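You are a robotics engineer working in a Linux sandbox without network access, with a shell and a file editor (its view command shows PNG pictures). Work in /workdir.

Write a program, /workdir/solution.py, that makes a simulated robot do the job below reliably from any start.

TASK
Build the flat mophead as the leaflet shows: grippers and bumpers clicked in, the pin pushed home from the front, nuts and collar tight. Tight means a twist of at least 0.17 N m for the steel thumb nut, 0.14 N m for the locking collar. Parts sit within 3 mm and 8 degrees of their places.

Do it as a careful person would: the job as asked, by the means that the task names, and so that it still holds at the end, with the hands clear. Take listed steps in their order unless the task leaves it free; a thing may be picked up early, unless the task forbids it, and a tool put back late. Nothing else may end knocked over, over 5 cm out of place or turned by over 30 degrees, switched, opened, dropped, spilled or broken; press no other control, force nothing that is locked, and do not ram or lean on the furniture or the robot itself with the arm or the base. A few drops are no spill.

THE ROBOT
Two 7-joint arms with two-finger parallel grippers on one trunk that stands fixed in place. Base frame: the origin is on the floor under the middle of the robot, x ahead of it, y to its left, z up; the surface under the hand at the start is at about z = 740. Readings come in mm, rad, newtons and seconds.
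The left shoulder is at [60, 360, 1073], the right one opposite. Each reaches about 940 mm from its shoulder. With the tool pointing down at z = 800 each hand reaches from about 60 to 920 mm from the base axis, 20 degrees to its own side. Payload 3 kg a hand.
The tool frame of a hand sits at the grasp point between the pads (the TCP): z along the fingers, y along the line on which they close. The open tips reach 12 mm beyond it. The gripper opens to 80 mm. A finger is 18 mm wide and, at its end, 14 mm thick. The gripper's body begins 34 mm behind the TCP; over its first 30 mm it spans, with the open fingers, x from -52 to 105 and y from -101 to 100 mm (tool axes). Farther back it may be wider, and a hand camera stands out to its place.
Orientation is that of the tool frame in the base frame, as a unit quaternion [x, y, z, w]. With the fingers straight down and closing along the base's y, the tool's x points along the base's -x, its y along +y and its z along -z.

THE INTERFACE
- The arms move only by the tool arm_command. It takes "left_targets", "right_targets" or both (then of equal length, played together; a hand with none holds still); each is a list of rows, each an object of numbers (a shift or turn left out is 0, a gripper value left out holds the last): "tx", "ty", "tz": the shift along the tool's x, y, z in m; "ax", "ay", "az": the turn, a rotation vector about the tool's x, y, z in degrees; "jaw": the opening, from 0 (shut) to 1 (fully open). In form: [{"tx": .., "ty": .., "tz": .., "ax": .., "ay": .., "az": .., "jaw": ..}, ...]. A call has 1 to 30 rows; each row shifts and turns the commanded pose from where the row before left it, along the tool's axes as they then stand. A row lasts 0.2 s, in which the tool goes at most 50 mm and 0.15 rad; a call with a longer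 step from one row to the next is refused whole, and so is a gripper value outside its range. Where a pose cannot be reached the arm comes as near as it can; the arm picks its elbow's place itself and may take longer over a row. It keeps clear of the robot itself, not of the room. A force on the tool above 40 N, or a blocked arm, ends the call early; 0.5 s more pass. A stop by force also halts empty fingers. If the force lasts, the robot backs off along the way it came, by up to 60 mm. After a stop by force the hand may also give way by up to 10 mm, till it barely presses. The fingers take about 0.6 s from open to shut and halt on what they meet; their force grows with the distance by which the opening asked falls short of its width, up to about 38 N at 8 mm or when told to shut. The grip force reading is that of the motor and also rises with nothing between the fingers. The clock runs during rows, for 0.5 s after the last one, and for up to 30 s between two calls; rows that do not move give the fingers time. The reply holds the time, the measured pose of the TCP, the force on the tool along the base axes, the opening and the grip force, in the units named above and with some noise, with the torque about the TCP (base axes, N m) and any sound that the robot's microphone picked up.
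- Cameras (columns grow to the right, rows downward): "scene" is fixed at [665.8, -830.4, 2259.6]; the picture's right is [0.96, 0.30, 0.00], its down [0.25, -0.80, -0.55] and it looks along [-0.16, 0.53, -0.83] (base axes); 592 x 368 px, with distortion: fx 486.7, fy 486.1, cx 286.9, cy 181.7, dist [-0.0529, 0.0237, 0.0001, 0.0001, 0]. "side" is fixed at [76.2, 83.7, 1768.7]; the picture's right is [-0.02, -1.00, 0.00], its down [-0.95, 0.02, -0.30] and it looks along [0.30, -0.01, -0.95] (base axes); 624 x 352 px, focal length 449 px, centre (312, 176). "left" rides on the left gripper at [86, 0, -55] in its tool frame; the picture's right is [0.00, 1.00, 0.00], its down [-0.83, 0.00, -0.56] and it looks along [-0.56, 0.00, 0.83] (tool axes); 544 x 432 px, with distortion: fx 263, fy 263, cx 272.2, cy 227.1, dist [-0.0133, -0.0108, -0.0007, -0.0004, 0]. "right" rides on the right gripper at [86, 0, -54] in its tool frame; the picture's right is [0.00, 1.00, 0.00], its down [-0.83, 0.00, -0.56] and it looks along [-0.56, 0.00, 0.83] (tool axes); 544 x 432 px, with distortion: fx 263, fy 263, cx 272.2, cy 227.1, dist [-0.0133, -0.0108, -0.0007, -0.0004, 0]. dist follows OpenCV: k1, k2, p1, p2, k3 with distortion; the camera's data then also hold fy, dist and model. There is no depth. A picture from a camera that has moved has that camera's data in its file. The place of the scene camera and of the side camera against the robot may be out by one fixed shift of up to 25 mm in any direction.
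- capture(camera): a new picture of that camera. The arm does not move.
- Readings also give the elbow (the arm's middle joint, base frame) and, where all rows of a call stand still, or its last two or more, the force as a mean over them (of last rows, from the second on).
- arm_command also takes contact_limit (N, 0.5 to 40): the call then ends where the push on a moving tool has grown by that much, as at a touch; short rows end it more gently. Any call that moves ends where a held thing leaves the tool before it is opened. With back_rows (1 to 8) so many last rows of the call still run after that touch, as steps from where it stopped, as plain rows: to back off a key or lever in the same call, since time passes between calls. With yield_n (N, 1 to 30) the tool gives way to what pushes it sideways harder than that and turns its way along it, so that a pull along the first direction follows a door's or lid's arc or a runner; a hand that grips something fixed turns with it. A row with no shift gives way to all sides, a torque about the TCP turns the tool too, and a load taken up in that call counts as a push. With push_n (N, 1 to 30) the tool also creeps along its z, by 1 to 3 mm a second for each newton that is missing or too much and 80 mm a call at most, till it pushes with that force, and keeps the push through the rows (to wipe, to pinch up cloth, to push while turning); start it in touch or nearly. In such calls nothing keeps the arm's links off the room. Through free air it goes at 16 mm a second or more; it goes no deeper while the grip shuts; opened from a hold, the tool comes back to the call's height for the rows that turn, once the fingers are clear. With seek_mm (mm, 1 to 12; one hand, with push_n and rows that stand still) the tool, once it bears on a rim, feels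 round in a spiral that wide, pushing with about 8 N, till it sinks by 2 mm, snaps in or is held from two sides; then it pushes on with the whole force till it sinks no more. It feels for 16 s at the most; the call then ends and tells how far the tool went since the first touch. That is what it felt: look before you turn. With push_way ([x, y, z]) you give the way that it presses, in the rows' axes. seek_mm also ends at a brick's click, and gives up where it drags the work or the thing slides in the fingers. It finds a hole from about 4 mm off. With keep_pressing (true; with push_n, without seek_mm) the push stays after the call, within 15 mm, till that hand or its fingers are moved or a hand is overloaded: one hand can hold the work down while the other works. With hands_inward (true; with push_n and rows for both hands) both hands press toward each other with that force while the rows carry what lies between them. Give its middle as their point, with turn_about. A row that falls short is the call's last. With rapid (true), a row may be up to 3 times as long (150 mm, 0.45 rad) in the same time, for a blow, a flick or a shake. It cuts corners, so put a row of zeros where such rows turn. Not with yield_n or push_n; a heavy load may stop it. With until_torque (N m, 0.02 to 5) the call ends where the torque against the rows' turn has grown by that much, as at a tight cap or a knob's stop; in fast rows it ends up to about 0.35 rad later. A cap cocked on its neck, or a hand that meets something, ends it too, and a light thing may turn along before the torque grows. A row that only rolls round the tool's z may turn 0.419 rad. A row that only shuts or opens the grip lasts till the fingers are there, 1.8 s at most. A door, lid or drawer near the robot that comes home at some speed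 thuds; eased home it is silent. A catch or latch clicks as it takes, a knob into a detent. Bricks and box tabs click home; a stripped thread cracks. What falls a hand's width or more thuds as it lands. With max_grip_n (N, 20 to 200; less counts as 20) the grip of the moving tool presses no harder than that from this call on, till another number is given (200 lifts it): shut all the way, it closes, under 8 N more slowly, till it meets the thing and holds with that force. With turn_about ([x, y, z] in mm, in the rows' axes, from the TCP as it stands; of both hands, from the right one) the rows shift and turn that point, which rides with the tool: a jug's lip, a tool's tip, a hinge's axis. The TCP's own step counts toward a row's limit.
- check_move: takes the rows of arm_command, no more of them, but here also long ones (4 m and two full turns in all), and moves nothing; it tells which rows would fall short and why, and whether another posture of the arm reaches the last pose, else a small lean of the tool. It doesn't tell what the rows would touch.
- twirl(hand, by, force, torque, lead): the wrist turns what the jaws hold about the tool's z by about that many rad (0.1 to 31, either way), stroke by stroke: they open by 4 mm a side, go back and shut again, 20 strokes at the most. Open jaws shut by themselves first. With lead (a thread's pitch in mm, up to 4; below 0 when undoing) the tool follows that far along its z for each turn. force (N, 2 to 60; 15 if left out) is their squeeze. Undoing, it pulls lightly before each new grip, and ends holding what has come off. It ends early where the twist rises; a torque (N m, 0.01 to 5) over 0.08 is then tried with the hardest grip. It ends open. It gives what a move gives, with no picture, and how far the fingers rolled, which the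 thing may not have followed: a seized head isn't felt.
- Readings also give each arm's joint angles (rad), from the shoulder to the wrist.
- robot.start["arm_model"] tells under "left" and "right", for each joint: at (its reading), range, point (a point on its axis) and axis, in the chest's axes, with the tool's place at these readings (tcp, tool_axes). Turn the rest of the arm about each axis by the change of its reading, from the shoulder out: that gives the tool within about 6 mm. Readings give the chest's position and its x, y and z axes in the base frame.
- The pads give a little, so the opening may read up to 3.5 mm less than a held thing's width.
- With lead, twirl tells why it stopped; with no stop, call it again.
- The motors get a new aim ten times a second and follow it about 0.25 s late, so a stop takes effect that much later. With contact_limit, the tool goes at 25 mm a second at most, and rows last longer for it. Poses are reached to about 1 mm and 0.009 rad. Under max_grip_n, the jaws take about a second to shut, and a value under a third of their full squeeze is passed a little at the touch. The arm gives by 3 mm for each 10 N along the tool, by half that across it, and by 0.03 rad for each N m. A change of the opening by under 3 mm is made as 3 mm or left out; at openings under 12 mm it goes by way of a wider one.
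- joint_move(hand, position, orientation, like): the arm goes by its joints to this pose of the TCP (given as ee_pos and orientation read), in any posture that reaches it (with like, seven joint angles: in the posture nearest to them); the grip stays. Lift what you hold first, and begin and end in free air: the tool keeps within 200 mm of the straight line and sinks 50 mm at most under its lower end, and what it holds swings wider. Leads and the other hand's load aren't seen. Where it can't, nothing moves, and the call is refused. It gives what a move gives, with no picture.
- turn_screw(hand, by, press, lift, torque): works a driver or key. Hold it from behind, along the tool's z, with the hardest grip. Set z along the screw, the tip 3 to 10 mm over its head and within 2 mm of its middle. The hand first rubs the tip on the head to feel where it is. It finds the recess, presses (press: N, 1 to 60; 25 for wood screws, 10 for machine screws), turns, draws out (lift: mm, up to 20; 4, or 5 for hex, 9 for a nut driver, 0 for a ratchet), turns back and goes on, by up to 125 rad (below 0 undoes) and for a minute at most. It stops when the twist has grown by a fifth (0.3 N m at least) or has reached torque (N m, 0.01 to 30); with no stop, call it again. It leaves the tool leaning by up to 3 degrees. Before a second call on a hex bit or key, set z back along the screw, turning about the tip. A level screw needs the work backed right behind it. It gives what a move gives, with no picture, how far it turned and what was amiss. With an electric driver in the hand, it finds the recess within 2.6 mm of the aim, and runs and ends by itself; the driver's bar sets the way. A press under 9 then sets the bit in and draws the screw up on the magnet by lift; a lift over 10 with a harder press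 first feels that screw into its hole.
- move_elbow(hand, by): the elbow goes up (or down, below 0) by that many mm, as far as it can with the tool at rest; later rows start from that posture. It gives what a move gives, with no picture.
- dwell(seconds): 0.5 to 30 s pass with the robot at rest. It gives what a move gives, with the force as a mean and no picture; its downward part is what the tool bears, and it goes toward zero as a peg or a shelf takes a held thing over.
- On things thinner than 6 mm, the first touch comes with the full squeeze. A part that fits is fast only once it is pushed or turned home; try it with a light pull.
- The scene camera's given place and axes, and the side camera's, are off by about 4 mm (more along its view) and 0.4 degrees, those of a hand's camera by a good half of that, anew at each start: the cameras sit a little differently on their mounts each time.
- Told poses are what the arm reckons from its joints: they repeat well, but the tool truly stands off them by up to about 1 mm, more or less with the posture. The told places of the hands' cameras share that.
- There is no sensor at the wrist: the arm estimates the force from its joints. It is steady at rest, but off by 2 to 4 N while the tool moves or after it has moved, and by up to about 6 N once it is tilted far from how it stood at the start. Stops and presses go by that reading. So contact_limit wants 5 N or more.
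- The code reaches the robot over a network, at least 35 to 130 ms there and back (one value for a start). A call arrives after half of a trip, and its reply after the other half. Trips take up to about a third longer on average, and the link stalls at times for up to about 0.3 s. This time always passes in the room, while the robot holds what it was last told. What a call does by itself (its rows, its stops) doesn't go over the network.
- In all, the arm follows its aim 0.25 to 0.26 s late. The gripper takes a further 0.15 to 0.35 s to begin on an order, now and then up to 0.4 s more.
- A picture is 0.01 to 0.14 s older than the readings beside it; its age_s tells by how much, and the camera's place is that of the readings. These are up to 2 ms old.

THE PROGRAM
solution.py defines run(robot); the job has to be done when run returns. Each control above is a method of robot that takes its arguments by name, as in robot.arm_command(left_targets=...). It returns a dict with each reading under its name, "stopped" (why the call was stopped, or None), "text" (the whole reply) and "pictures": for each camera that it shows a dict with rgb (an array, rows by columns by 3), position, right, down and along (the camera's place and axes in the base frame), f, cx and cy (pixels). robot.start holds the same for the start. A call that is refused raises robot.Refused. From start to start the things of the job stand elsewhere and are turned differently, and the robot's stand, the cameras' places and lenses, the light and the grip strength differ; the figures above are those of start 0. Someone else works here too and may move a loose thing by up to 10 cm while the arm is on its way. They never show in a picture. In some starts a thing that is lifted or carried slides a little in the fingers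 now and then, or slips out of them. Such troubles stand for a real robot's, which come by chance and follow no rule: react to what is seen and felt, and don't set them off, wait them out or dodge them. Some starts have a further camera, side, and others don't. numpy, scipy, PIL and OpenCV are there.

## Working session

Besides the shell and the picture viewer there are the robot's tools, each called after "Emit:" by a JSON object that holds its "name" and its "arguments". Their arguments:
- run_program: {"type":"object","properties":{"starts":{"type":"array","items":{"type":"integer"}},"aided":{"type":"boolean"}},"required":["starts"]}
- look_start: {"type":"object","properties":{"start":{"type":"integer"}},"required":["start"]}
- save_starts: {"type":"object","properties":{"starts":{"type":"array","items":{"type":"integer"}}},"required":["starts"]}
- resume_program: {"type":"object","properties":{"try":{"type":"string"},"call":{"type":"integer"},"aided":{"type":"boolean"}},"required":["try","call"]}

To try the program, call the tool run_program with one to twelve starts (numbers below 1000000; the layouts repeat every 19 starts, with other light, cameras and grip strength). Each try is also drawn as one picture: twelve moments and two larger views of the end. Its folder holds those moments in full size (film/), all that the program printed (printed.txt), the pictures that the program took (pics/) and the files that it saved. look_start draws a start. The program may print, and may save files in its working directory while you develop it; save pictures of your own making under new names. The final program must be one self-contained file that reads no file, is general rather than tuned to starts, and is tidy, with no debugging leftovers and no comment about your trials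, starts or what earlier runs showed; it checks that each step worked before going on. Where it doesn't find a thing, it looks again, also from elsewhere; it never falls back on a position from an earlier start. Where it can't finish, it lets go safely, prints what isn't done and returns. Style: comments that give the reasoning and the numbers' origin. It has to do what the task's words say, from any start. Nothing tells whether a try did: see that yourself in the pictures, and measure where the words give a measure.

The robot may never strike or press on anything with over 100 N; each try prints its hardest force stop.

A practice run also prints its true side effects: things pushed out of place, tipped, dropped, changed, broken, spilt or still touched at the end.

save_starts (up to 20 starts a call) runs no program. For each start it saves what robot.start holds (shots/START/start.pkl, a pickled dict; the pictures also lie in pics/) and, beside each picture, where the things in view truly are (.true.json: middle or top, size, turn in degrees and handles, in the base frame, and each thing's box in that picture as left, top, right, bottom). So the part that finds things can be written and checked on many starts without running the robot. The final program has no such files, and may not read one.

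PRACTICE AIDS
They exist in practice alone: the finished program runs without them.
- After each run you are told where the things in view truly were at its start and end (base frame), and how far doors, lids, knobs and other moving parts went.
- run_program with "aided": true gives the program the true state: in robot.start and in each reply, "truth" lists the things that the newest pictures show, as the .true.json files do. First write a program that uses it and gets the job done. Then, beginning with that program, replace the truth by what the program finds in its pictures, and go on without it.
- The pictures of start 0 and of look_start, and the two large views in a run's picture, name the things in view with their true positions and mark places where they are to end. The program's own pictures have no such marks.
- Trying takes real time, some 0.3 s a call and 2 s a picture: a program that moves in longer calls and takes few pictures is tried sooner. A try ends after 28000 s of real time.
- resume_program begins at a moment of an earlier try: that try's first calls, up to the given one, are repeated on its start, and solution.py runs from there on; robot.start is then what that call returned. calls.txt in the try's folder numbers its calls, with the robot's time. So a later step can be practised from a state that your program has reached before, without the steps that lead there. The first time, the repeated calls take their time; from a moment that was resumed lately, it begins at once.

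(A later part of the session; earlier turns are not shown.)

```bash
cd /workdir && cat dev/debug.py dev/mk.sh dev/lg.py dev/see.py dev/lib.py; ls dev runs
```

```text
# ======================= development hooks =======================
import pickle, sys, time, traceback, builtins
np.set_printoptions(precision=2, suppress=True, linewidth=200)
_log = open('log.txt', 'w'); _n = [0, 0]; _job = [None]; _pics = [0]
def log(*a):
    t = _job[0].link.readings.get('time_s', 0) if _job[0] else 0
    _log.write(f'[{_n[0]} t{t:.0f}] ' + ' '.join(map(str, a)) + '\n'); _log.flush()
def print(*a):
    log('PRINT', *a); builtins.print(f'[{_n[0]}]', *a)
def _extra(rep):
    skip = ('left_', 'right_', 'chest', 'time_s', 'left joints', 'right joints', 'stops so far')
    return ' | '.join(l for l in rep['text'].split('\n') if not l.startswith(skip))
def _callers():
    return '<'.join(f.name for f in traceback.extract_stack()[::-1] if f.name in dir(Job) and not f.name.startswith('_') and f.name not in ('attempt', 'fit_part'))
_call = Link.call
def _logged(self, control, **kw):
    _n[0] += 1
    rep = _call(self, control, **kw)
    if control != 'capture':
        name = kw.get('hand') or ('left' if 'left_targets' in kw else 'right')
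        arm = _job[0].arms[name == 'right']
        opts = {k: v for k, v in kw.items() if k in ('contact_limit', 'push_n', 'seek_mm', 'until_torque', 'max_grip_n')}
        ex = _extra(rep)
        log(' ', _callers(), name[0].upper(), 'J' if control == 'joint_move' else len(kw.get(name + '_targets', [])), opts or '', arm.pose, f"F{arm.force} Mz{arm.read('moment')[2]} w{arm.width} g{arm.read('gripper_force')}", ex[:230] if rep['stopped'] or 'heard' in ex or 'seek_mm' in kw else '')
    elif rep.get('truth'):
        t = rep['truth']; t = t.get('things', []) if isinstance(t, dict) else t
        pickle.dump(t, open(f'truth{_n[0]:04d}.pkl', 'wb'))
    return rep
Link.call = _logged
_look = Arm.look
def _kept(self):
    view = _look(self); view.n = _n[0]
    rgb = cv2.imencode('.png', view.rgb)[1] if KEEP_RGB else None
    _pics[0] += 1
    pickle.dump((rgb, view.camera.p, view.camera.R, view.focal, view.centre, view.dist, view.tool.p, view.tool.R, self.width, self.tint, self.name, _pics[0], _callers()), open(f'v{_n[0]:04d}.pkl', 'wb'))
    return view
Arm.look = _kept
_fit_shape = fit_shape
_fits = []
def fit_shape(views, shape, pose, slack, others=(), reaches=(6, 4, 2.5, 2)):
    fit = _fit_shape(views, shape, pose, slack, others, reaches)
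    who = _callers()
    if not who.startswith('survey'):
        kind = next((k for k, s in SHAPES.items() if s is shape), 'frame' if len(shape) > 15 else 'held')
        log('    FIT', who, kind, fit.pose, f'share {fit.share:.2f} n {fit.count} d', pose.to(fit.pose))
        _fits.append((views[0].n, kind, who, fit.pose.p, fit.pose.R, fit.share, [(e.view.project(fit.pose(e.points)), e.weight * (np.abs(e.misses(fit.pose)) < 1)) for e in fit.edges if e.view is views[0]]))
    return fit
_survey = Bench.survey
def _surveyed(self, views, leniency=0.0):
    _survey(self, views, leniency)
    log('SURVEY frame', self.frame.pose, 'leaf', self.fixed[0].pose, self.top, self.walls, [(t.kind, t.pose) for t in self.loose], 'clutter', [t.pose.p[:2].round() for t in self.fixed[1:]])
    log('  fix', [(a.fix.p, a.tint) for a in _job[0].arms])
Bench.survey = _surveyed
_next = Planner.next_move
def _planned(self, kind, moved):
    p = _next(self, kind, moved)
    log('PLAN', kind, p and (p.thing.kind, round(p.cost, 1), p.arm.name, 'grasp', p.start @ p.grip, 'w', p.width, 'seat', p.seat, 'tool', p.place @ p.grip))
    return p
Planner.next_move = _planned
_follow = Job.follow_load
def _followed(self, arm, view):
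    before = arm.inhand
    out = _follow(self, arm, view)
    if arm.inhand is not before: print('slide', arm.load.kind, (arm.inhand @ before.inv).p, turn_of((arm.inhand @ before.inv).R))
    return out
Job.follow_load = _followed
_attempt = Job.attempt
def _attempted(self, step, tries=6):
    log('STEP', getattr(step, 'args', step))
    return _attempt(self, step, TRIES)
Job.attempt = _attempted
_init = Job.__init__
def _inited(self, robot):
    _job[0] = self; _init(self, robot)
    self.bench.built = [(k, PARTS[k].seats[i]) for k, i in BUILT]
    self.tight = [s for k, s in self.bench.built if k in TIGHT]
    if robot.start['time_s'] > 1 and RESUME_LIFT:
        for arm in self.arms:
            if arm.pose.p[2] < 900: arm.line(arm.pose.at_height(940))
Job.__init__ = _inited
_run = run
def run(robot):
    t0 = time.process_time()
    try:
        _run(robot)
    except Exception:
        print(traceback.format_exc()[-900:])
    pickle.dump(_fits, open('fits.pkl', 'wb'))
    print('cpu', round(time.process_time() - t0), 'pics', _pics[0])
KEEP_RGB, TRIES, BUILT, TIGHT, RESUME_LIFT = True, 3, [], [], True
#!/bin/bash
# development build: sources + hooks (+ extra python lines given as arguments)
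cd /workdir; cat src/[a-g]_*.py dev/debug.py > solution.py; for l in "$@"; do echo "$l" >> solution.py; done; python3 -m py_compile solution.py
import sys,re,glob
d=glob.glob(f'/workdir/runs/{int(sys.argv[1]):03d}_*')[0]; a,b=int(sys.argv[2]),int(sys.argv[3]); pat=sys.argv[4] if len(sys.argv)>4 else ''
for l in open(d+'/log.txt'):
    m=re.match(r'\[(\d+) t\d+\] (.*)',l)
    if not m: print(l.rstrip()[:200]); continue
    if a<=int(m[1])<=b and re.search(pat,l):
        s=re.sub(r'np.float64','',m[2]).strip()
        s=re.sub(r'stopped in row (\d+) \(\w+ hand\): ',r'STOP\1 ',s).replace('the force on the tool changed by as much as was asked','touch').replace('the torque grew by the amount asked','torque')
        s=re.sub(r'; the commanded pose.*','',s); s=re.sub(r'(\w+)<[\w<]+',r'\1',s); s=re.sub(r' +',' ',s)
        s=s.replace('; yaw','').replace(', lean','').replace(',','').replace("'",'').replace('contact_limit','cl').replace('until_torque','ut').replace('max_grip_n','mg').replace('share ','').replace('-0. ','0 ').replace('0. ','0 ')
        s=re.sub(r' g[\d.]+','',s)
        print(m[1],s[:int(sys.argv[5]) if len(sys.argv)>5 else 170])
# see.py run "n[:kind],..." [box|full] [size] [cols]
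exec(open('/workdir/dev/lib.py').read())
r=sys.argv[1]; ims=[]
F=pickle.load(open(rundir(r)+'/fits.pkl','rb')) if os.path.exists(rundir(r)+'/fits.pkl') else []
size=int(sys.argv[4]) if len(sys.argv)>4 else 420
for item in sys.argv[2].split(','):
    n,_,kind=item.partition(':'); n=int(n); v=runview(r,n)
    fs=[f for f in F if f[0]==n and kind and (kind=='all' or f[1]==kind)]
    if kind!='all' and fs: fs=[max(fs,key=lambda f:f[5])]
    marks=[m for f in fs for m in f[6]]
    b=sys.argv[3] if len(sys.argv)>3 else 'auto'
    if b=='auto' and marks:
        px=np.vstack([m[0] for m in marks]); box=np.r_[np.maximum(px.min(0)-25,0),np.minimum(px.max(0)+25,v.size)].astype(int)
    else: box=(0,0,544,432) if b in('full','auto') else eval(b)
    ims.append(zoom(v,box,size,marks,f'{n} {v.who[:25]}'))
tile(ims,int(sys.argv[5]) if len(sys.argv)>5 else min(3,len(ims)))
import sys,glob,pickle,os,json
for _f in sorted(glob.glob('/workdir/src/[a-w]_*.py')): exec(compile(open(_f).read(),_f,'exec'))
def overlay(v,fits,size=330,pad=12,name='',box=None):
    items=[(e,f.pose) for f in fits for e in f.edges if e.view is v]
    if box is None:
        px=np.vstack([v.project(P(e.points)) for e,P in items]) if items else np.array([[0,0],v.size])
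        lo=np.maximum(px.min(0)-pad,0).astype(int); hi=np.minimum(px.max(0)+pad,v.size).astype(int)
    else: lo,hi=np.array(box[:2]),np.array(box[2:])
    scale=size/max(hi-lo)
    im=(255*(v.rgb[lo[1]:hi[1],lo[0]:hi[0],::-1]/255.)**0.7).astype(np.uint8)
    im=cv2.resize(im,None,fx=scale,fy=scale,interpolation=cv2.INTER_CUBIC)
    for e,P in items:
        for p,w in zip(v.project(P(e.points)),e.weight*(np.abs(e.misses(P))<1)):
            q=(p-lo+0.5)*scale-0.5; cv2.circle(im,tuple((q*4).round().astype(int)),4,(0,255,0) if w>0.3 else (0,0,255),-1,cv2.LINE_AA,2)
    im=cv2.rotate(im,cv2.ROTATE_180); o=np.zeros((size+2,size+2,3),np.uint8); o[:im.shape[0],:im.shape[1]]=im
    cv2.putText(o,name,(3,12),0,0.45,(255,255,255),1)
    return o
def tile(ims,cols,out='/workdir/pics/m1.png'):
    ims=list(ims)
    while len(ims)%cols: ims.append(ims[0]*0)
    cv2.imwrite(out,np.vstack([np.hstack(ims[i:i+cols]) for i in range(0,len(ims),cols)]))
class FakeRobot:
    def __init__(s,i): s.start=pickle.load(open(f'/workdir/shots/{i}/start.pkl','rb'))
np.set_printoptions(precision=2, suppress=True, linewidth=200)
def loadv(f):
    rgb,p,R,focal,centre,dist,tp,tR=pickle.load(open(f,'rb'))
    v=View(dict(rgb=rgb,position=p,right=R[:,0],down=R[:,1],along=R[:,2],f=focal[0],fy=focal[1],cx=centre[0],cy=centre[1],dist=dist))
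    v.tool=Pose(tp,tR); return v
def crops(files,box=(172,230,372,400),size=420,cols=3,gamma=0.7):
    ims=[]
    for f in files:
        v=loadv(f); im=(255*(v.rgb[box[1]:box[3],box[0]:box[2],::-1]/255.)**gamma).astype(np.uint8)
        s=size/im.shape[1]; im=cv2.rotate(cv2.resize(im,None,fx=s,fy=s,interpolation=cv2.INTER_CUBIC),cv2.ROTATE_180)
        cv2.putText(im,os.path.basename(f)[:-4],(3,12),0,0.45,(255,255,255),1); ims.append(im)
    tile(ims,cols)
KIND = {'bare mop frame': 'frame', 'cloth gripper': 'gripper', 'end bumper': 'bumper', 'swivel fork': 'fork', 'saddle clamp': 'clamp',
        'steel thumb nut': 'nut', 'pole socket': 'socket', 'pivot pin': 'pin', 'locking collar': 'collar'}
def survey_of(i):
    d=glob.glob(f'/workdir/runs/02[678]_start{i+19}')[0]
    vs=[loadv(f) for f in sorted(glob.glob(d+'/v*.pkl'))]
    for v in vs: v.hand=[(fingers(80),v.tool,1.5)]
    return vs,pickle.load(open(d+'/truth.pkl','rb'))
def tint_of(vs):
    Q=mesh(np.arange(330,700,8),np.arange(-400,400,8),[740])
    return np.median(np.vstack([v.sample('log',v.project(Q[v.shows(Q)])[None])[0] for v in vs]),0)
def tinted(i):
    vs,T=survey_of(i)
    for grp in (vs[:4],vs[4:]):
        t=tint_of(grp)
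        for v in grp: v.tint=t
    return vs,T
def bench_of(i):
    d=pickle.load(open(f'/tmp/bench{i}.pkl','rb')); B=Bench(); B.top,B.walls=d['top'],d['walls']
    B.frame=Thing('frame',Pose(*d['frame']),B.assembly(),0); B.loose=[Thing(k,Pose(p,R)) for k,p,R in d['loose']]
    B.fixed=[Thing('leaflet',Pose(*d['leaf']),pad=8)]+[Thing('clutter',Pose(p,R),[Box((-h[0],h[0]),(-h[1],h[1]),(0,22))]) for p,R,h in d['clutter'] if all(norm((p-t.pose.p)[:2])>15 for t in B.loose if t.kind=='collar')]
    return B
def rundir(r): return glob.glob(f'/workdir/runs/{int(r):03d}_*')[0]
def runview(r,n):
    rgb,p,R,focal,centre,dist,tp,tR,w,tint,name,k,who=pickle.load(open(f'{rundir(r)}/v{n:04d}.pkl','rb'))
    v=View(dict(rgb=cv2.imdecode(rgb,1),position=p,right=R[:,0],down=R[:,1],along=R[:,2],f=focal[0],fy=focal[1],cx=centre[0],cy=centre[1],dist=dist),tint=tint)
    v.tool=Pose(tp,tR); v.hand=[(fingers(w),v.tool,1.5)]; v.who=who; v.name=name; v.w=w; return v
def runtruth(r,n,kind=None):
    T=pickle.load(open(f'{rundir(r)}/truth{n:04d}.pkl','rb')); return [t for t in T if kind is None or KIND.get(t['name'],t['name'])==kind]
def zoom(v,box,size=420,marks=(),name='',gamma=0.7):
    lo,hi=np.array(box[:2]),np.array(box[2:]); scale=size/max(hi-lo)
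    im=(255*(v.rgb[lo[1]:hi[1],lo[0]:hi[0],::-1]/255.)**gamma).astype(np.uint8)
    im=cv2.resize(im,None,fx=scale,fy=scale,interpolation=cv2.INTER_CUBIC)
    for px,ws in marks:
        for p,w in zip(px,ws):
            q=(p-lo+0.5)*scale-0.5; cv2.circle(im,tuple((q*4).round().astype(int)),4,(0,255,0) if w>0.3 else (0,0,255),-1,cv2.LINE_AA,2)
    im=cv2.rotate(im,cv2.ROTATE_180); o=np.zeros((size+2,size+2,3),np.uint8); o[:im.shape[0],:im.shape[1]]=im
    cv2.putText(o,name,(3,12),0,0.45,(255,255,255),1); return o
dev:
ba.py
base0.py
base1.py
build.sh
crop.py
debug.py
f8.pkl
final.sh
fix8.pkl
lg.py
lib.py
mk.sh
mkfix.py
mont.py
plot.py
see.py
t1.py
t2.py
t3.py
t4.py
t5.py
t6.py
t7.py
t8.py
t9.py
truth.py
u1.py
u2.py
u3.py
u4.py
u5.py
u6.py
u7.py
u8.py
vis.py
w1.py
w2.py
w3.py
w4.py

runs:
002_start0
003_start0
004_start14
005_start0
006_start8
007_start8
008_start0
009_start0
010_start0
011_start0
012_start0
013_start11
014_start11
015_start11
016_start11
017_start11
018_start11
019_start11
020_start11
021_start11
022_start11
023_start11
024_start11
025_start11
026_start19
027_start20
027_start21
027_start22
027_start23
027_start24
027_start25
027_start26
027_start27
027_start28
028_start29
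028_start30
028_start31
028_start32
028_start33
028_start34
028_start35
028_start36
028_start37
029_start11
```

```bash
cd /workdir && python3 dev/lg.py 29 326 400 "" 150
```

```text
326 FIT refit_frame frame (500.4 6.2 738.6 -86.3 0.1) 0.84 n 171 d [ 0.32 -0.43 -1.41 0 -0.14 0.02]
326 FIT inspect clamp (496.6 57.6 757.1 94.9 0.4) 0.76 n 54 d [ 0.01 0.46 -0.36 0.12 0.4 1.2 ]
326 STEP (nut 1)
326 PLAN nut (nut (5.0) right grasp (397.5 -121.1 755.5 75.0 0.0) w 23.8 seat (64.0 0.0 34.5 -0.0 0.0) tool (504.6 -57.6 790.0 93.7 0.0))
327 travel R J (397.1 -121.5 870.2 75.0 0.3) F[ 0.6 -0.3 1.2] Mz-0.06 w38.6
328 travel R 1 (398.5 -120.3 870.7 75.0 0.2) F[0.4 0.1 1. ] Mz-0.04 w38.6
329 take R 1 (398.4 -120.3 870.7 75.2 0.3) F[0.4 0.1 1.5] Mz0.02 w35.6
330 FIT refit nut (400.5 -123.7 739.6 75.0 0.0) 0.89 n 54 d [-1.69 -3.54 -0.41 0 0 0 ]
331 take R 3 (400.6 -124.0 800.3 74.7 0.3) F[ 1.3 0.4 -0.4] Mz0.14 w35.6
332 FIT refit nut (400.9 -123.6 739.6 75.0 0.0) 0.68 n 57 d [ 0.17 -0.33 -0.41 0 0 0 ]
333 take R 2 (400.5 -123.7 785.4 75.0 0.1) F[0.2 0.9 0.5] Mz0.08 w35.6
334 take R 8 {cl: 8} (400.7 -123.4 756.0 75.0 0.3) F[0.2 0.2 0.1] Mz0.03 w35.6
335 grip R 1 {mg: 200} (400.7 -123.5 756.0 75.0 0.3) F[0.2 0.1 0.1] Mz0.02 w23.8
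336 FIT grip nut (401.7 -122.9 738.9 75.0 0.0) 0.62 n 44 d [ 0.94 -0.58 -1.13 0 0 0 ]
336 FIT sight_load held (402.1 -121.1 752.8 75.1 4.0) 0.81 n 63 d [-3.32 0.08 2.77 0.03 -4.07 0 ]
337 take R 2 (400.2 -123.6 806.3 75.0 0.1) F[ 0.2 0.4 -0.2] Mz-0.24 w23.8
338 travel R J (505.6 -59.1 853.1 93.8 0.2) F[ 0.2 -0.1 0.1] Mz-0.13 w23.8
339 travel R 1 (503.8 -59.0 851.7 93.7 0.2) F[0.5 0 0.2] Mz-0.03 w23.8
340 FIT sight_load held (504.9 -60.0 852.4 93.7 2.9) 0.78 n 64 d [ 0.41 -0.03 -0.94 -0.08 2.87 0 ]
340 PRINT slide nut [ 0.41 -0.03 -0.94] [-0.08 2.87 0 ]
340 FIT refit_frame frame (500.4 5.9 738.4 -86.3 0.3) 0.81 n 232 d [ 0.31 -0.05 -1.62 -0.06 -0.28 -0.04]
341 mount R 2 (505.0 -59.0 817.7 93.6 2.7) F[0.4 1.3 0.8] Mz0.11 w23.8
342 FIT sight_load held (506.0 -60.0 816.8 93.8 4.9) 0.74 n 60 d [ 0.35 0.16 0.43 0.07 -2.23 -0.01]
342 FIT refit_frame frame (500.5 6.1 738.3 -86.3 0.3) 0.87 n 295 d [-0.19 0.1 -1.65 -0.07 -0.27 0.03]
343 lower R 3 (505.3 -58.8 809.7 94.3 2.7) F[0.2 1.8 1.4] Mz0.2 w23.8
344 lower R 9 {cl: 5} (503.9 -58.9 796.3 93.6 2.6) F[0.2 0.6 0.7] Mz0.2 w23.8 STOP9 touch
345 let_go R 1 (503.9 -58.9 796.3 93.6 2.6) F[0.6 0.5 0.6] Mz0.19 w33.7
346 mount R 3 (503.5 -59.1 846.9 93.6 2.8) F[0.6 0 0.7] Mz0.08 w33.7
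347 FIT refit_frame frame (500.6 5.4 738.3 -86.3 0.3) 0.87 n 306 d [ 0.7 0.08 -1.73 -0.06 -0.26 -0.03]
347 FIT inspect nut (504.7 -57.8 784.3 93.7 0.3) 0.43 n 36 d [ 0.69 0.01 -0.06 -0.2 0.15 0 ]
348 travel R J (504.9 -58.7 841.6 160.0 0.1) F[ 1. -0.8 -0.2] Mz0.12 w33.7
349 FIT refit_frame frame (501.7 6.1 738.8 -86.2 0.3) 0.93 n 385 d [-0.67 1.12 -1.24 -0.17 -0.28 0.04]
349 FIT screw nut (506.5 -59.0 774.3 -86.2 0.0) 0.32 n 22 d [ 1.35 0.51 -0.22 0 0 0 ]
349 FIT screw nut (504.4 -57.3 778.2 -86.2 0.0) 0.74 n 62 d [-0.56 -1.46 0.43 0 0 0 ]
349 FIT screw nut (506.0 -57.7 780.1 -86.2 0.0) 0.73 n 62 d [-0.06 0.09 -1. 0 0 0 ]
349 FIT screw nut (508.8 -58.6 783.0 -86.2 0.0) 0.68 n 60 d [ 1.08 2.89 -1.37 0 0 0 ]
350 screw R 1 (504.4 -56.7 817.0 159.9 0.2) F[0.8 0 0.7] Mz0.09 w33.7
351 screw R 7 {cl: 8} (504.3 -57.2 791.7 159.9 0.1) F[ 0.2 0.6 -0.2] Mz0.24 w33.7
352 screw R 1 {mg: 20} (503.9 -57.4 791.5 160.2 0.3) F[0 0.5 0.2] Mz0.21 w23.8
353 screw R 8 {ut: 0.1} (503.8 -57.5 791.2 -0.1 0.4) F[-0.8 -0.8 3. ] Mz0.21 w23.8
354 screw R 9 (504.4 -57.1 791.5 160.9 0.5) F[ 1. -0.7 -0.7] Mz0.11 w32.0
355 screw R 1 {mg: 20} (504.4 -57.4 791.3 160.1 0.4) F[ 1.2 -0.8 -1.1] Mz0.12 w24.4
356 screw R 8 {ut: 0.1} (504.1 -57.6 790.7 75.8 0.3) F[1.1 0.4 0 ] Mz0.21 w24.4 STOP5 torque
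357 screw R 9 (503.7 -56.9 790.9 160.2 0.2) F[0.7 0.2 0.8] Mz0.0 w31.4
358 screw R 1 {mg: 200} (503.9 -57.2 790.8 160.0 0.3) F[0.8 0.4 0.6] Mz0.02 w23.8
359 screw R 20 {ut: 0.24} (503.9 -57.2 790.7 143.6 0.2) F[ 0.8 0.5 -0.2] Mz0.23 w23.8 STOP9 torque
360 screw R 21 (503.7 -57.1 790.8 160.2 0.2) F[ 0.9 0.8 -0.6] Mz0.19 w31.7
361 screw R 3 (504.9 -57.4 841.8 160.1 0.3) F[ 1.3 1.7 -0.9] Mz0.01 w31.7
362 FIT refit_frame frame (501.9 6.4 738.6 -86.2 0.3) 0.94 n 385 d [-0.22 0.2 -1.36 -0.12 -0.3 0.04]
362 FIT inspect nut (504.5 -57.1 777.2 -86.2 0.4) 0.76 n 49 d [-0.51 -1.6 2.7 -0.25 -0.3 0 ]
362 STEP (nut 2)
362 PLAN nut (nut (13.4) right grasp (412.9 -342.4 755.5 45.0 0.0) w 23.8 seat (-64.0 0.0 34.5 -0.0 0.0) tool (497.6 70.2 790.0 93.8 0.0))
363 travel R J (412.8 -342.3 870.8 44.7 0.3) F[0.6 0.2 0 ] Mz0.02 w31.7
364 take R 1 (413.1 -342.1 870.9 44.8 0.3) F[ 0.4 0.2 -0.2] Mz0.03 w35.6
365 FIT refit nut (414.9 -344.8 739.9 45.0 0.0) 0.82 n 50 d [-0.34 -3.09 -0.1 0 0 0 ]
366 take R 3 (414.5 -344.9 800.6 45.3 0.4) F[-1.2 0 -0.1] Mz0.03 w35.6
367 FIT refit nut (415.4 -344.9 739.7 45.0 0.0) 0.66 n 56 d [ 0.29 -0.47 -0.32 0 0 0 ]
368 take R 2 (415.4 -344.6 785.3 44.9 0.2) F[ 0.2 -0.3 0 ] Mz-0.02 w35.6
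369 take R 8 {cl: 8} (415.9 -344.6 755.8 44.9 0.3) F[0.5 0.6 0.4] Mz0.24 w35.6
370 grip R 1 {mg: 200} (415.9 -344.5 755.7 44.9 0.3) F[0.5 0.7 0.5] Mz0.24 w23.8
371 FIT grip nut (416.8 -344.7 738.9 45.0 0.0) 0.65 n 47 d [ 1.09 -0.86 -1.07 0 0 0 ]
371 FIT sight_load held (418.3 -343.0 753.0 44.9 3.3) 0.81 n 63 d [-2.84 0.07 2.38 0.05 -3.31 0 ]
372 take R 2 (415.2 -345.0 804.8 44.9 0.3) F[-0.1 0.1 -0.4] Mz-0.07 w23.8
373 travel R J (497.7 70.3 852.9 93.5 0.4) F[ 1.9 -0.6 0 ] Mz0.04 w23.8
374 travel R 1 (497.9 70.0 852.5 94.0 0.3) F[ 1.4 -0.6 -0.3] Mz0.05 w23.8
375 FIT sight_load held (498.9 69.2 852.7 94.0 2.2) 0.85 n 68 d [ 0.29 -0.07 -0.7 0 2.12 0 ]
375 FIT refit_frame frame (500.4 5.5 738.1 -86.5 0.2) 0.94 n 152 d [ 0.8 -1.53 -1.93 -0.02 -0.15 -0.25]
376 mount R 2 (496.1 68.3 817.0 93.5 0.3) F[0.5 0.7 1. ] Mz0.15 w23.8
377 FIT sight_load held (496.9 67.2 817.2 93.5 0.3) 0.81 n 67 d [ 0.55 -0.07 -0.28 0.08 -0.25 0.01]
377 FIT refit_frame frame (500.8 5.6 739.1 -86.3 0.2) 0.92 n 56 d [-0.08 0.45 -0.93 -0.05 -0.21 0.19]
378 lower R 3 (496.9 69.1 810.5 93.5 0.3) F[0.3 0.1 0.9] Mz0.25 w23.8
379 lower R 10 {cl: 5} (496.8 69.2 796.2 93.5 0.3) F[-1. 1.8 -0.7] Mz0.35 w23.8
380 let_go R 1 (496.8 69.2 796.2 93.5 0.3) F[0.5 0.3 0.4] Mz0.34 w33.7
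381 mount R 3 (496.8 68.7 846.2 93.5 0.3) F[-0.2 0.5 -0.4] Mz-0.07 w33.7
382 FIT refit_frame frame (501.8 4.5 737.9 -86.4 0.0) 0.93 n 203 d [ 1.16 0.9 -2.1 -0.03 -0.03 -0.14]
382 FIT inspect nut (497.8 67.8 780.3 93.6 0.3) 0.76 n 64 d [-0.52 0.09 -4.05 0.26 -0.02 0 ]
383 park R 1 (496.8 68.8 846.1 93.5 0.3) F[-0.3 0.5 -0.5] Mz-0.07 w33.7
384 park R J (440.2 -370.5 1035.1 0.1 19.8) F[ 0.5 -0.5 0.2] Mz0.2 w33.7
385 travel L J (498.0 68.5 841.7 0.1 0.0) F[-0.5 1.5 1.8] Mz0.04 w38.6
386 screw L 1 (498.1 68.0 841.2 0.1 0.0) F[-0.9 0.5 2.9] Mz0.05 w33.7
387 FIT refit_frame frame (500.7 6.2 739.0 -86.3 0.2) 0.95 n 255 d [-1.8 -1.05 -1.04 0.03 0.19 0.16]
387 FIT screw nut (495.1 71.7 774.2 -86.3 0.0) 0.37 n 29 d [-1.69 -1.22 -0.29 0 0 0 ]
387 FIT screw nut (497.4 70.2 779.0 -86.3 0.0) 0.78 n 71 d [-0.07 0.93 1.18 0 0 0 ]
387 FIT screw nut (495.7 70.1 780.8 -86.3 0.0) 0.70 n 65 d [-0.08 -0.79 -0.28 0 0 0 ]
387 FIT screw nut (494.2 70.1 782.5 -86.3 0.0) 0.74 n 70 d [-0.15 -2.28 -1.93 0 0 0 ]
388 screw L 1 (497.0 70.4 817.5 0.1 0.0) F[-0.8 0 1.4] Mz0.1 w33.7
389 screw L 7 {cl: 8} (498.1 70.1 791.2 -0.5 0.1) F[-1.4 -0.2 3. ] Mz0.23 w33.7
390 screw L 1 {mg: 20} (498.2 70.3 791.3 -0.5 0.1) F[-1.1 -0.4 2.7] Mz0.2 w23.8
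391 screw L 8 {ut: 0.1} (496.9 70.8 790.9 -160.5 0.1) F[-5.3 -0.1 4. ] Mz0.16 w23.8
392 screw L 9 (498.3 70.9 791.1 0.9 0.3) F[-0.6 -0.1 1.9] Mz0.09 w32.0
393 screw L 1 {mg: 20} (498.0 70.7 790.9 0.2 0.1) F[-0.8 -0.7 2.4] Mz0.04 w24.4
394 screw L 8 {ut: 0.1} (498.1 70.0 790.6 -159.9 0.1) F[-0.4 0.6 1.7] Mz0.08 w24.4
395 screw L 9 (498.3 70.1 791.1 0.3 0.4) F[-1.9 0.1 1.9] Mz0.06 w31.4
396 screw L 1 {mg: 20} (498.1 70.0 791.1 -0.0 0.2) F[-1.1 0.8 2.3] Mz0.09 w24.4
397 screw L 8 {ut: 0.1} (497.0 70.0 790.7 -160.1 0.0) F[-3.6 -2.1 2.2] Mz0.11 w24.4
398 screw L 9 (497.8 70.5 791.2 0.8 0.2) F[-1.2 -0.9 0.4] Mz0.03 w32.3
399 screw L 1 {mg: 20} (497.9 70.5 791.2 -0.0 0.2) F[-1.8 -0.4 0.5] Mz0.01 w23.8
400 screw L 8 {ut: 0.1} (497.4 70.4 790.7 -160.1 0.3) F[-3.1 -1.9 3.6] Mz0.07 w23.8
```

```bash
cd /workdir && python3 dev/lg.py 29 400 501 "" 130 | grep -v "FIT" | head -110
```

```text
400 screw L 8 {ut: 0.1} (497.4 70.4 790.7 -160.1 0.3) F[-3.1 -1.9 3.6] Mz0.07 w23.8
401 screw L 9 (498.0 70.8 791.3 0.7 0.4) F[-2.3 -0.5 1.9] Mz0.07 w32.0
402 screw L 1 {mg: 20} (498.0 70.5 791.3 0.3 0.3) F[-1.9 -0.6 2.2] Mz0.1 w24.4
403 screw L 8 {ut: 0.1} (497.0 70.2 790.9 -160.2 0.2) F[-2.6 -1.4 4.6] Mz0.08 w24.4
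404 screw L 9 (497.6 70.5 790.9 0.8 0.2) F[-1. -0.6 1.9] Mz-0.06 w31.4
405 screw L 1 {mg: 20} (497.5 70.4 791.1 0.5 0.2) F[-0.4 -0.5 2. ] Mz0.01 w24.4
406 screw L 8 {ut: 0.1} (497.4 70.2 791.0 -54.3 0.3) F[-2. -0.2 1.1] Mz0.09 w24.4 STOP4 torque
407 screw L 9 (497.1 69.3 791.3 -0.1 0.2) F[-1.5 0.3 1.4] Mz0.07 w32.3
408 screw L 1 {mg: 200} (497.4 70.2 791.0 -0.1 0.1) F[-1.7 0.6 1.2] Mz0.07 w24.1
409 screw L 20 {ut: 0.24} (497.4 70.2 790.9 -40.1 0.1) F[-1. 0 1.7] Mz0.18 w24.1
410 screw L 21 (497.5 70.8 791.0 0.3 0.4) F[-0.9 -0.2 1.5] Mz-0.02 w32.0
411 screw L 1 {mg: 20} (497.5 70.6 791.1 0.3 0.4) F[-1. -0.4 1.4] Mz-0.02 w24.1
412 screw L 8 {ut: 0.1} (497.3 70.4 790.9 -29.1 0.5) F[-0.6 -2.6 1.6] Mz0.06 w23.8 STOP3 torque
413 screw L 9 (497.4 70.9 790.8 0.1 0.6) F[-0.3 0.8 2.3] Mz0.09 w32.0
414 screw L 1 {mg: 200} (497.6 70.8 791.1 0.0 0.6) F[0.3 0.1 2.5] Mz0.09 w23.8
415 screw L 20 {ut: 0.24} (497.5 70.5 791.0 -40.0 0.5) F[-1.1 -0.4 1.7] Mz0.09 w23.8
416 screw L 21 (497.2 70.7 790.9 -0.2 0.3) F[-1.8 0 1.1] Mz-0.07 w31.7
417 screw L 1 {mg: 20} (497.2 70.8 791.0 -0.2 0.3) F[-1.9 0.1 0.9] Mz-0.07 w24.4
418 screw L 8 {ut: 0.1} (497.1 70.7 790.9 -18.5 0.3) F[-1.1 -0.2 1.4] Mz0.05 w24.4 STOP3 torque
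419 screw L 9 (497.1 70.8 790.8 0.0 0.5) F[-0.7 0.6 1.6] Mz0.05 w32.3
420 screw L 1 {mg: 200} (497.1 70.8 790.8 0.5 0.5) F[-1.1 0.2 1.9] Mz0.06 w23.8
421 screw L 20 {ut: 0.24} (497.1 70.7 790.7 -39.7 0.5) F[-1.6 -0.4 1.4] Mz0.03 w23.8
422 screw L 21 (497.4 71.2 790.6 0.1 0.3) F[-0.3 -0.1 1.4] Mz-0.08 w31.7
423 screw L 1 {mg: 20} (497.2 70.9 790.6 0.1 0.3) F[-0.6 0.2 1.6] Mz-0.02 w24.1
424 screw L 8 {ut: 0.1} (497.1 70.7 790.5 -40.9 0.2) F[-0.7 0.3 2.2] Mz0.07 w24.1 STOP3 torque
425 screw L 9 (496.7 70.7 790.5 -0.3 0.0) F[-2.1 0.5 1.5] Mz0.14 w32.3
426 screw L 1 {mg: 200} (496.7 70.9 790.5 -0.1 0.0) F[-2.1 0.7 1.1] Mz0.16 w24.1
427 screw L 20 {ut: 0.24} (496.8 71.1 790.4 -40.1 0.1) F[-1.4 0 1.5] Mz0.07 w24.1
428 screw L 21 (497.5 71.2 790.4 0.1 0.3) F[-0.5 0.5 0.7] Mz0.12 w32.0
429 screw L 1 {mg: 20} (497.4 70.9 790.4 0.1 0.3) F[-0.6 0.2 1.1] Mz0.15 w23.8
430 screw L 8 {ut: 0.1} (496.9 70.6 790.1 -160.5 0.4) F[-1.3 -0.2 1.5] Mz0.01 w23.8
431 screw L 9 (497.3 70.9 791.0 1.0 0.4) F[-0.9 0.6 1.9] Mz0.0 w32.0
432 screw L 1 {mg: 20} (497.2 70.9 791.2 0.6 0.2) F[-0.8 -1.7 0.9] Mz0.07 w24.1
433 screw L 8 {ut: 0.1} (496.8 70.8 790.9 -159.3 0.4) F[-1.6 0.6 4.2] Mz0.11 w24.1
434 screw L 9 (497.1 71.1 791.1 0.1 0.3) F[-1.4 -0.1 1.5] Mz0.01 w32.3
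435 screw L 1 {mg: 20} (497.0 71.0 791.2 -0.1 0.3) F[-0.9 -0.1 1.2] Mz0.05 w24.4
436 screw L 8 {ut: 0.1} (496.8 70.8 790.9 -96.8 0.3) F[-0.4 0.5 2.3] Mz0.16 w24.4 STOP6 torque
437 screw L 9 (497.0 70.7 791.4 -0.1 0.4) F[-0.3 0.8 1. ] Mz0.07 w31.4
438 screw L 1 {mg: 200} (497.1 70.9 791.5 -0.2 0.4) F[-0.6 0.8 0.9] Mz0.13 w23.8
439 screw L 20 {ut: 0.24} (497.1 70.8 791.3 -40.1 0.3) F[-0.7 -0.9 2. ] Mz0.01 w23.8
440 screw L 21 (496.9 70.7 791.2 -0.0 0.4) F[-1.9 -0.3 1.7] Mz0.0 w31.7
441 screw L 1 {mg: 20} (496.9 70.8 791.3 -0.1 0.4) F[-2.1 0.1 1.7] Mz0.01 w24.1
442 screw L 8 {ut: 0.1} (496.6 70.8 791.2 -19.3 0.3) F[-1.6 1.5 1.1] Mz0.16 w23.8 STOP3 torque
443 screw L 9 (496.8 71.0 791.2 0.3 0.3) F[-0.6 -0.2 1.7] Mz0.12 w31.7
444 screw L 1 {mg: 200} (496.8 71.0 791.2 0.3 0.3) F[-1.3 0.6 1. ] Mz0.09 w23.8
445 screw L 20 {ut: 0.24} (496.8 70.9 791.1 -39.6 0.2) F[-1.4 -0.2 0.9] Mz0.0 w23.8
446 screw L 21 (496.4 70.6 791.3 -0.5 0.4) F[-1.1 -0.5 2.4] Mz0.05 w32.0
447 screw L 1 {mg: 20} (496.5 70.9 791.3 -0.0 0.3) F[-0.4 -0.6 1.8] Mz0.08 w23.8
448 screw L 8 {ut: 0.1} (496.2 70.8 791.3 -37.5 0.4) F[-0.7 -1.1 1.4] Mz0.09 w23.8 STOP4 torque
449 screw L 9 (496.7 71.1 791.3 0.3 0.3) F[-1.2 -1.5 1.3] Mz0.2 w31.7
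450 screw L 1 {mg: 200} (496.3 70.7 791.3 0.3 0.3) F[-0.6 -1.3 1.5] Mz0.18 w23.8
451 screw L 20 {ut: 0.24} (496.3 70.8 791.1 -40.0 0.3) F[-1.5 0.9 1.7] Mz-0.03 w23.8
452 screw L 21 (496.5 71.1 790.7 0.2 0.6) F[-1.7 -0.6 1. ] Mz0.03 w32.0
453 screw L 1 {mg: 20} (496.4 70.9 790.8 0.1 0.6) F[-1.6 -0.1 1. ] Mz-0.02 w24.4
454 screw L 8 {ut: 0.1} (496.3 70.7 790.7 -32.0 0.6) F[-1.1 1. 1.3] Mz0.14 w24.4 STOP3 torque
455 screw L 9 (496.3 70.6 791.0 0.5 0.5) F[-1.5 0.1 1.6] Mz0.1 w31.4
456 screw L 1 {mg: 200} (496.2 70.8 790.9 0.5 0.6) F[-2. 0.4 1.5] Mz0.11 w23.8
457 screw L 20 {ut: 0.24} (496.1 70.6 790.8 -39.6 0.6) F[-1. 1. 1.6] Mz0.14 w23.8
458 screw L 21 (496.1 70.6 790.7 -0.1 0.5) F[-0.8 -0.1 2.1] Mz0.01 w32.0
459 screw L 1 {mg: 20} (496.1 70.7 790.8 -0.1 0.5) F[-0.9 -0.1 2.2] Mz0.01 w23.8
460 screw L 8 {ut: 0.1} (495.7 70.3 790.5 -6.8 0.5) F[-1.7 -2. 1.6] Mz0.14 w23.8 STOP2 torque
461 screw L 9 (496.2 70.5 790.6 -0.3 0.5) F[-1.2 0 1.6] Mz0.09 w31.7
462 screw L 1 {mg: 200} (496.2 70.4 790.6 -0.3 0.4) F[-1.1 -0.5 1.3] Mz0.06 w23.8
463 screw L 20 {ut: 0.24} (496.0 69.9 790.5 -40.2 0.4) F[-0.7 -0.4 2.4] Mz0.23 w23.8
464 screw L 21 (496.4 70.6 790.3 0.3 0.5) F[-1.3 -0.8 1.7] Mz0.1 w31.7
465 screw L 1 {mg: 20} (496.3 70.6 790.4 0.3 0.5) F[-1.1 -0.8 1.9] Mz0.09 w24.4
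466 screw L 8 {ut: 0.1} (495.2 70.6 790.2 -160.4 0.7) F[-3.6 -3.3 1.9] Mz0.09 w24.4
467 screw L 9 (496.8 71.5 790.8 0.8 0.5) F[-2.1 -0.2 1.2] Mz0.0 w31.4
468 screw L 1 {mg: 20} (496.0 71.0 790.9 0.6 0.5) F[-1.1 -1.5 1.9] Mz0.09 w23.8
469 screw L 8 {ut: 0.1} (496.1 70.9 790.4 -159.7 0.5) F[-1.4 0.6 3.4] Mz0.06 w23.8
470 screw L 9 (495.9 70.9 790.4 0.3 0.5) F[-2.7 -0.5 1. ] Mz0.05 w31.7
471 screw L 1 {mg: 20} (495.9 70.8 790.5 0.1 0.5) F[-1.8 0.4 1. ] Mz0.08 w24.1
472 screw L 8 {ut: 0.1} (495.4 71.0 790.4 -49.9 0.3) F[-1.6 2.2 1.7] Mz0.02 w23.8 STOP4 torque
473 screw L 9 (495.7 71.0 790.8 -0.0 0.3) F[-0.5 -0.1 1.4] Mz0.01 w31.7
474 screw L 1 {mg: 200} (496.0 70.5 790.8 0.2 0.3) F[-0.4 -0.4 1.8] Mz0.1 w23.8
475 screw L 20 {ut: 0.24} (496.1 70.6 790.8 -0.6 0.2) F[-0.8 0.3 2.4] Mz-0.14 w23.8 STOP2 torque
476 screw L 21 (496.1 70.5 790.8 0.5 0.2) F[-0.8 -0.6 1.7] Mz-0.02 w31.7
477 screw L 3 (497.0 70.4 841.8 -0.0 0.2) F[-1.5 -0.8 -0.2] Mz0.17 w31.7
478 STEP (socket 1)
478 PLAN socket (socket (1.4) left grasp (656.1 -36.8 812.0 -1.8 0.0) w 31.7 seat (0.0 0.0 28.5 -0.0 0.0) tool (499.9 6.2 840.5 -86.2 
479 travel L J (656.3 -37.1 926.8 -1.9 0.3) F[-3.2 1.8 0.8] Mz0.0 w31.7
480 take L 1 (656.3 -37.0 926.6 -1.9 0.3) F[-3.2 1.9 0.8] Mz-0.01 w43.6
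482 take L 3 (657.9 -37.7 857.3 -0.0 0.3) F[-1.9 0.9 1.9] Mz0.15 w43.6
484 take L 2 (658.6 -37.2 842.5 -1.0 0.1) F[-0.8 -0.9 2.2] Mz0.19 w43.6
485 take L 8 {cl: 8} (658.5 -36.8 811.7 -0.5 0.1) F[-1.2 0.4 3.6] Mz0.24 w43.6
486 grip L 1 {mg: 200} (658.5 -36.8 811.9 -0.5 0.1) F[-1.2 0.5 3.4] Mz0.22 w31.7
488 take L 2 (658.5 -37.1 861.6 -0.5 0.1) F[-2.1 0 0.6] Mz0.11 w31.7
489 travel L J (499.9 5.1 911.3 -86.7 0.2) F[-1.1 -0.8 -0.1] Mz0.16 w31.7
490 travel L 1 (500.8 6.1 911.5 -87.2 0.2) F[-0.8 -1. -0.1] Mz0.14 w31.7
491 PRINT Trouble: the frame is not where it was.
492 stand_clear L 1 {cl: 15} (500.7 6.1 911.5 -87.2 0.2) F[-0.8 -1. -0.1] Mz0.12 w31.7
493 travel L J (615.5 17.0 870.9 -90.6 0.3) F[-1.6 0.3 1.1] Mz0.08 w31.7
494 travel L 1 (615.1 16.8 871.9 -91.0 0.2) F[-1.2 -0.3 1.5] Mz0.03 w31.7
495 PRINT Trouble: a collar is no longer where it was.
496 stand_clear L 1 {cl: 15} (615.3 16.9 871.8 -90.9 0.2) F[-0.9 -0.1 1.6] Mz0.02 w31.7
497 travel L J (615.3 16.9 871.8 -90.9 0.2) F[-0.9 0 1.7] Mz0.02 w31.7
498 PRINT Trouble: a collar is no longer where it was.
499 stand_clear L 1 {cl: 15} (615.3 17.0 871.8 -90.9 0.2) F[-1. -0.1 1.7] Mz0.01 w31.7
500 travel L J (615.3 16.9 871.8 -90.9 0.2) F[-1. 0 1.6] Mz0.01 w31.7
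501 PRINT The hands are not clear: a collar is no longer where it was.
501 PRINT Not done: socket 1 of 1 pin 1 of 1 collar 1 of 1 the last check of the pin.
501 PRINT cpu 91 pics 120
```

```bash
cd /workdir && ls runs/029_start11 | grep -v "^v0\|^truth" ; grep -l twirl runs/*/calls.txt; for r in $(grep -l twirl runs/*/calls.txt | head -20); do echo $r; grep -n twirl $r | cut -c1-260; done
```

```text
calls.txt
film
film.png
fits.pkl
log.txt
pics
printed.txt
solution.py
runs/015_start11/calls.txt
runs/016_start11/calls.txt
runs/017_start11/calls.txt
runs/018_start11/calls.txt
runs/019_start11/calls.txt
runs/020_start11/calls.txt
runs/021_start11/calls.txt
runs/022_start11/calls.txt
runs/023_start11/calls.txt
runs/024_start11/calls.txt
runs/025_start11/calls.txt
runs/015_start11/calls.txt
241:241 416.2 s twirl
243:243 446.7 s twirl
245:245 476.6 s twirl
247:247 506.8 s twirl
runs/016_start11/calls.txt
241:241 416.2 s twirl
243:243 446.7 s twirl
245:245 476.6 s twirl
247:247 506.8 s twirl
251:251 548.4 s twirl
253:253 606.0 s twirl
runs/017_start11/calls.txt
241:241 416.2 s twirl
243:243 446.7 s twirl
245:245 476.6 s twirl
247:247 506.8 s twirl
251:251 548.4 s twirl
253:253 606.0 s twirl
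257:257 621.9 s twirl
260:260 632.6 s twirl
263:263 644.4 s twirl
266:266 656.1 s twirl
269:269 667.7 s twirl
272:272 679.1 s twirl
runs/018_start11/calls.txt
241:241 416.2 s twirl
243:243 446.7 s twirl
245:245 476.6 s twirl
247:247 506.8 s twirl
251:251 548.4 s twirl
253:253 606.0 s twirl
runs/019_start11/calls.txt
241:241 416.2 s twirl
243:243 446.7 s twirl
245:245 476.6 s twirl
247:247 506.8 s twirl
251:251 548.4 s twirl
253:253 606.0 s twirl
runs/020_start11/calls.txt
241:241 416.2 s twirl
243:243 446.7 s twirl
245:245 476.6 s twirl
247:247 506.8 s twirl
251:251 548.4 s twirl
253:253 606.0 s twirl
runs/021_start11/calls.txt
241:241 416.2 s twirl
243:243 446.7 s twirl
245:245 476.6 s twirl
247:247 506.8 s twirl
251:251 548.4 s twirl
253:253 606.0 s twirl
runs/022_start11/calls.txt
241:241 416.2 s twirl
243:243 446.7 s twirl
245:245 476.6 s twirl
247:247 506.8 s twirl
251:251 548.4 s twirl
253:253 606.0 s twirl
runs/023_start11/calls.txt
241:241 416.2 s twirl
243:243 446.7 s twirl
245:245 476.6 s twirl
247:247 506.8 s twirl
251:251 548.4 s twirl
253:253 606.0 s twirl
runs/024_start11/calls.txt
241:241 416.2 s twirl
243:243 446.7 s twirl
245:245 476.6 s twirl
247:247 506.8 s twirl
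251:251 548.4 s twirl
253:253 606.0 s twirl
393:393 790.0 s twirl
396:396 821.1 s twirl
399:399 860.1 s twirl
runs/025_start11/calls.txt
241:241 416.2 s twirl
243:243 446.7 s twirl
245:245 476.6 s twirl
247:247 506.8 s twirl
251:251 548.4 s twirl
253:253 606.0 s twirl
393:393 790.5 s twirl
396:396 821.9 s twirl
399:399 852.4 s twirl
403:403 868.1 s twirl
406:406 883.9 s twirl
409:409 899.6 s twirl
412:412 915.4 s twirl
415:415 924.5 s twirl
418:418 933.6 s twirl
```

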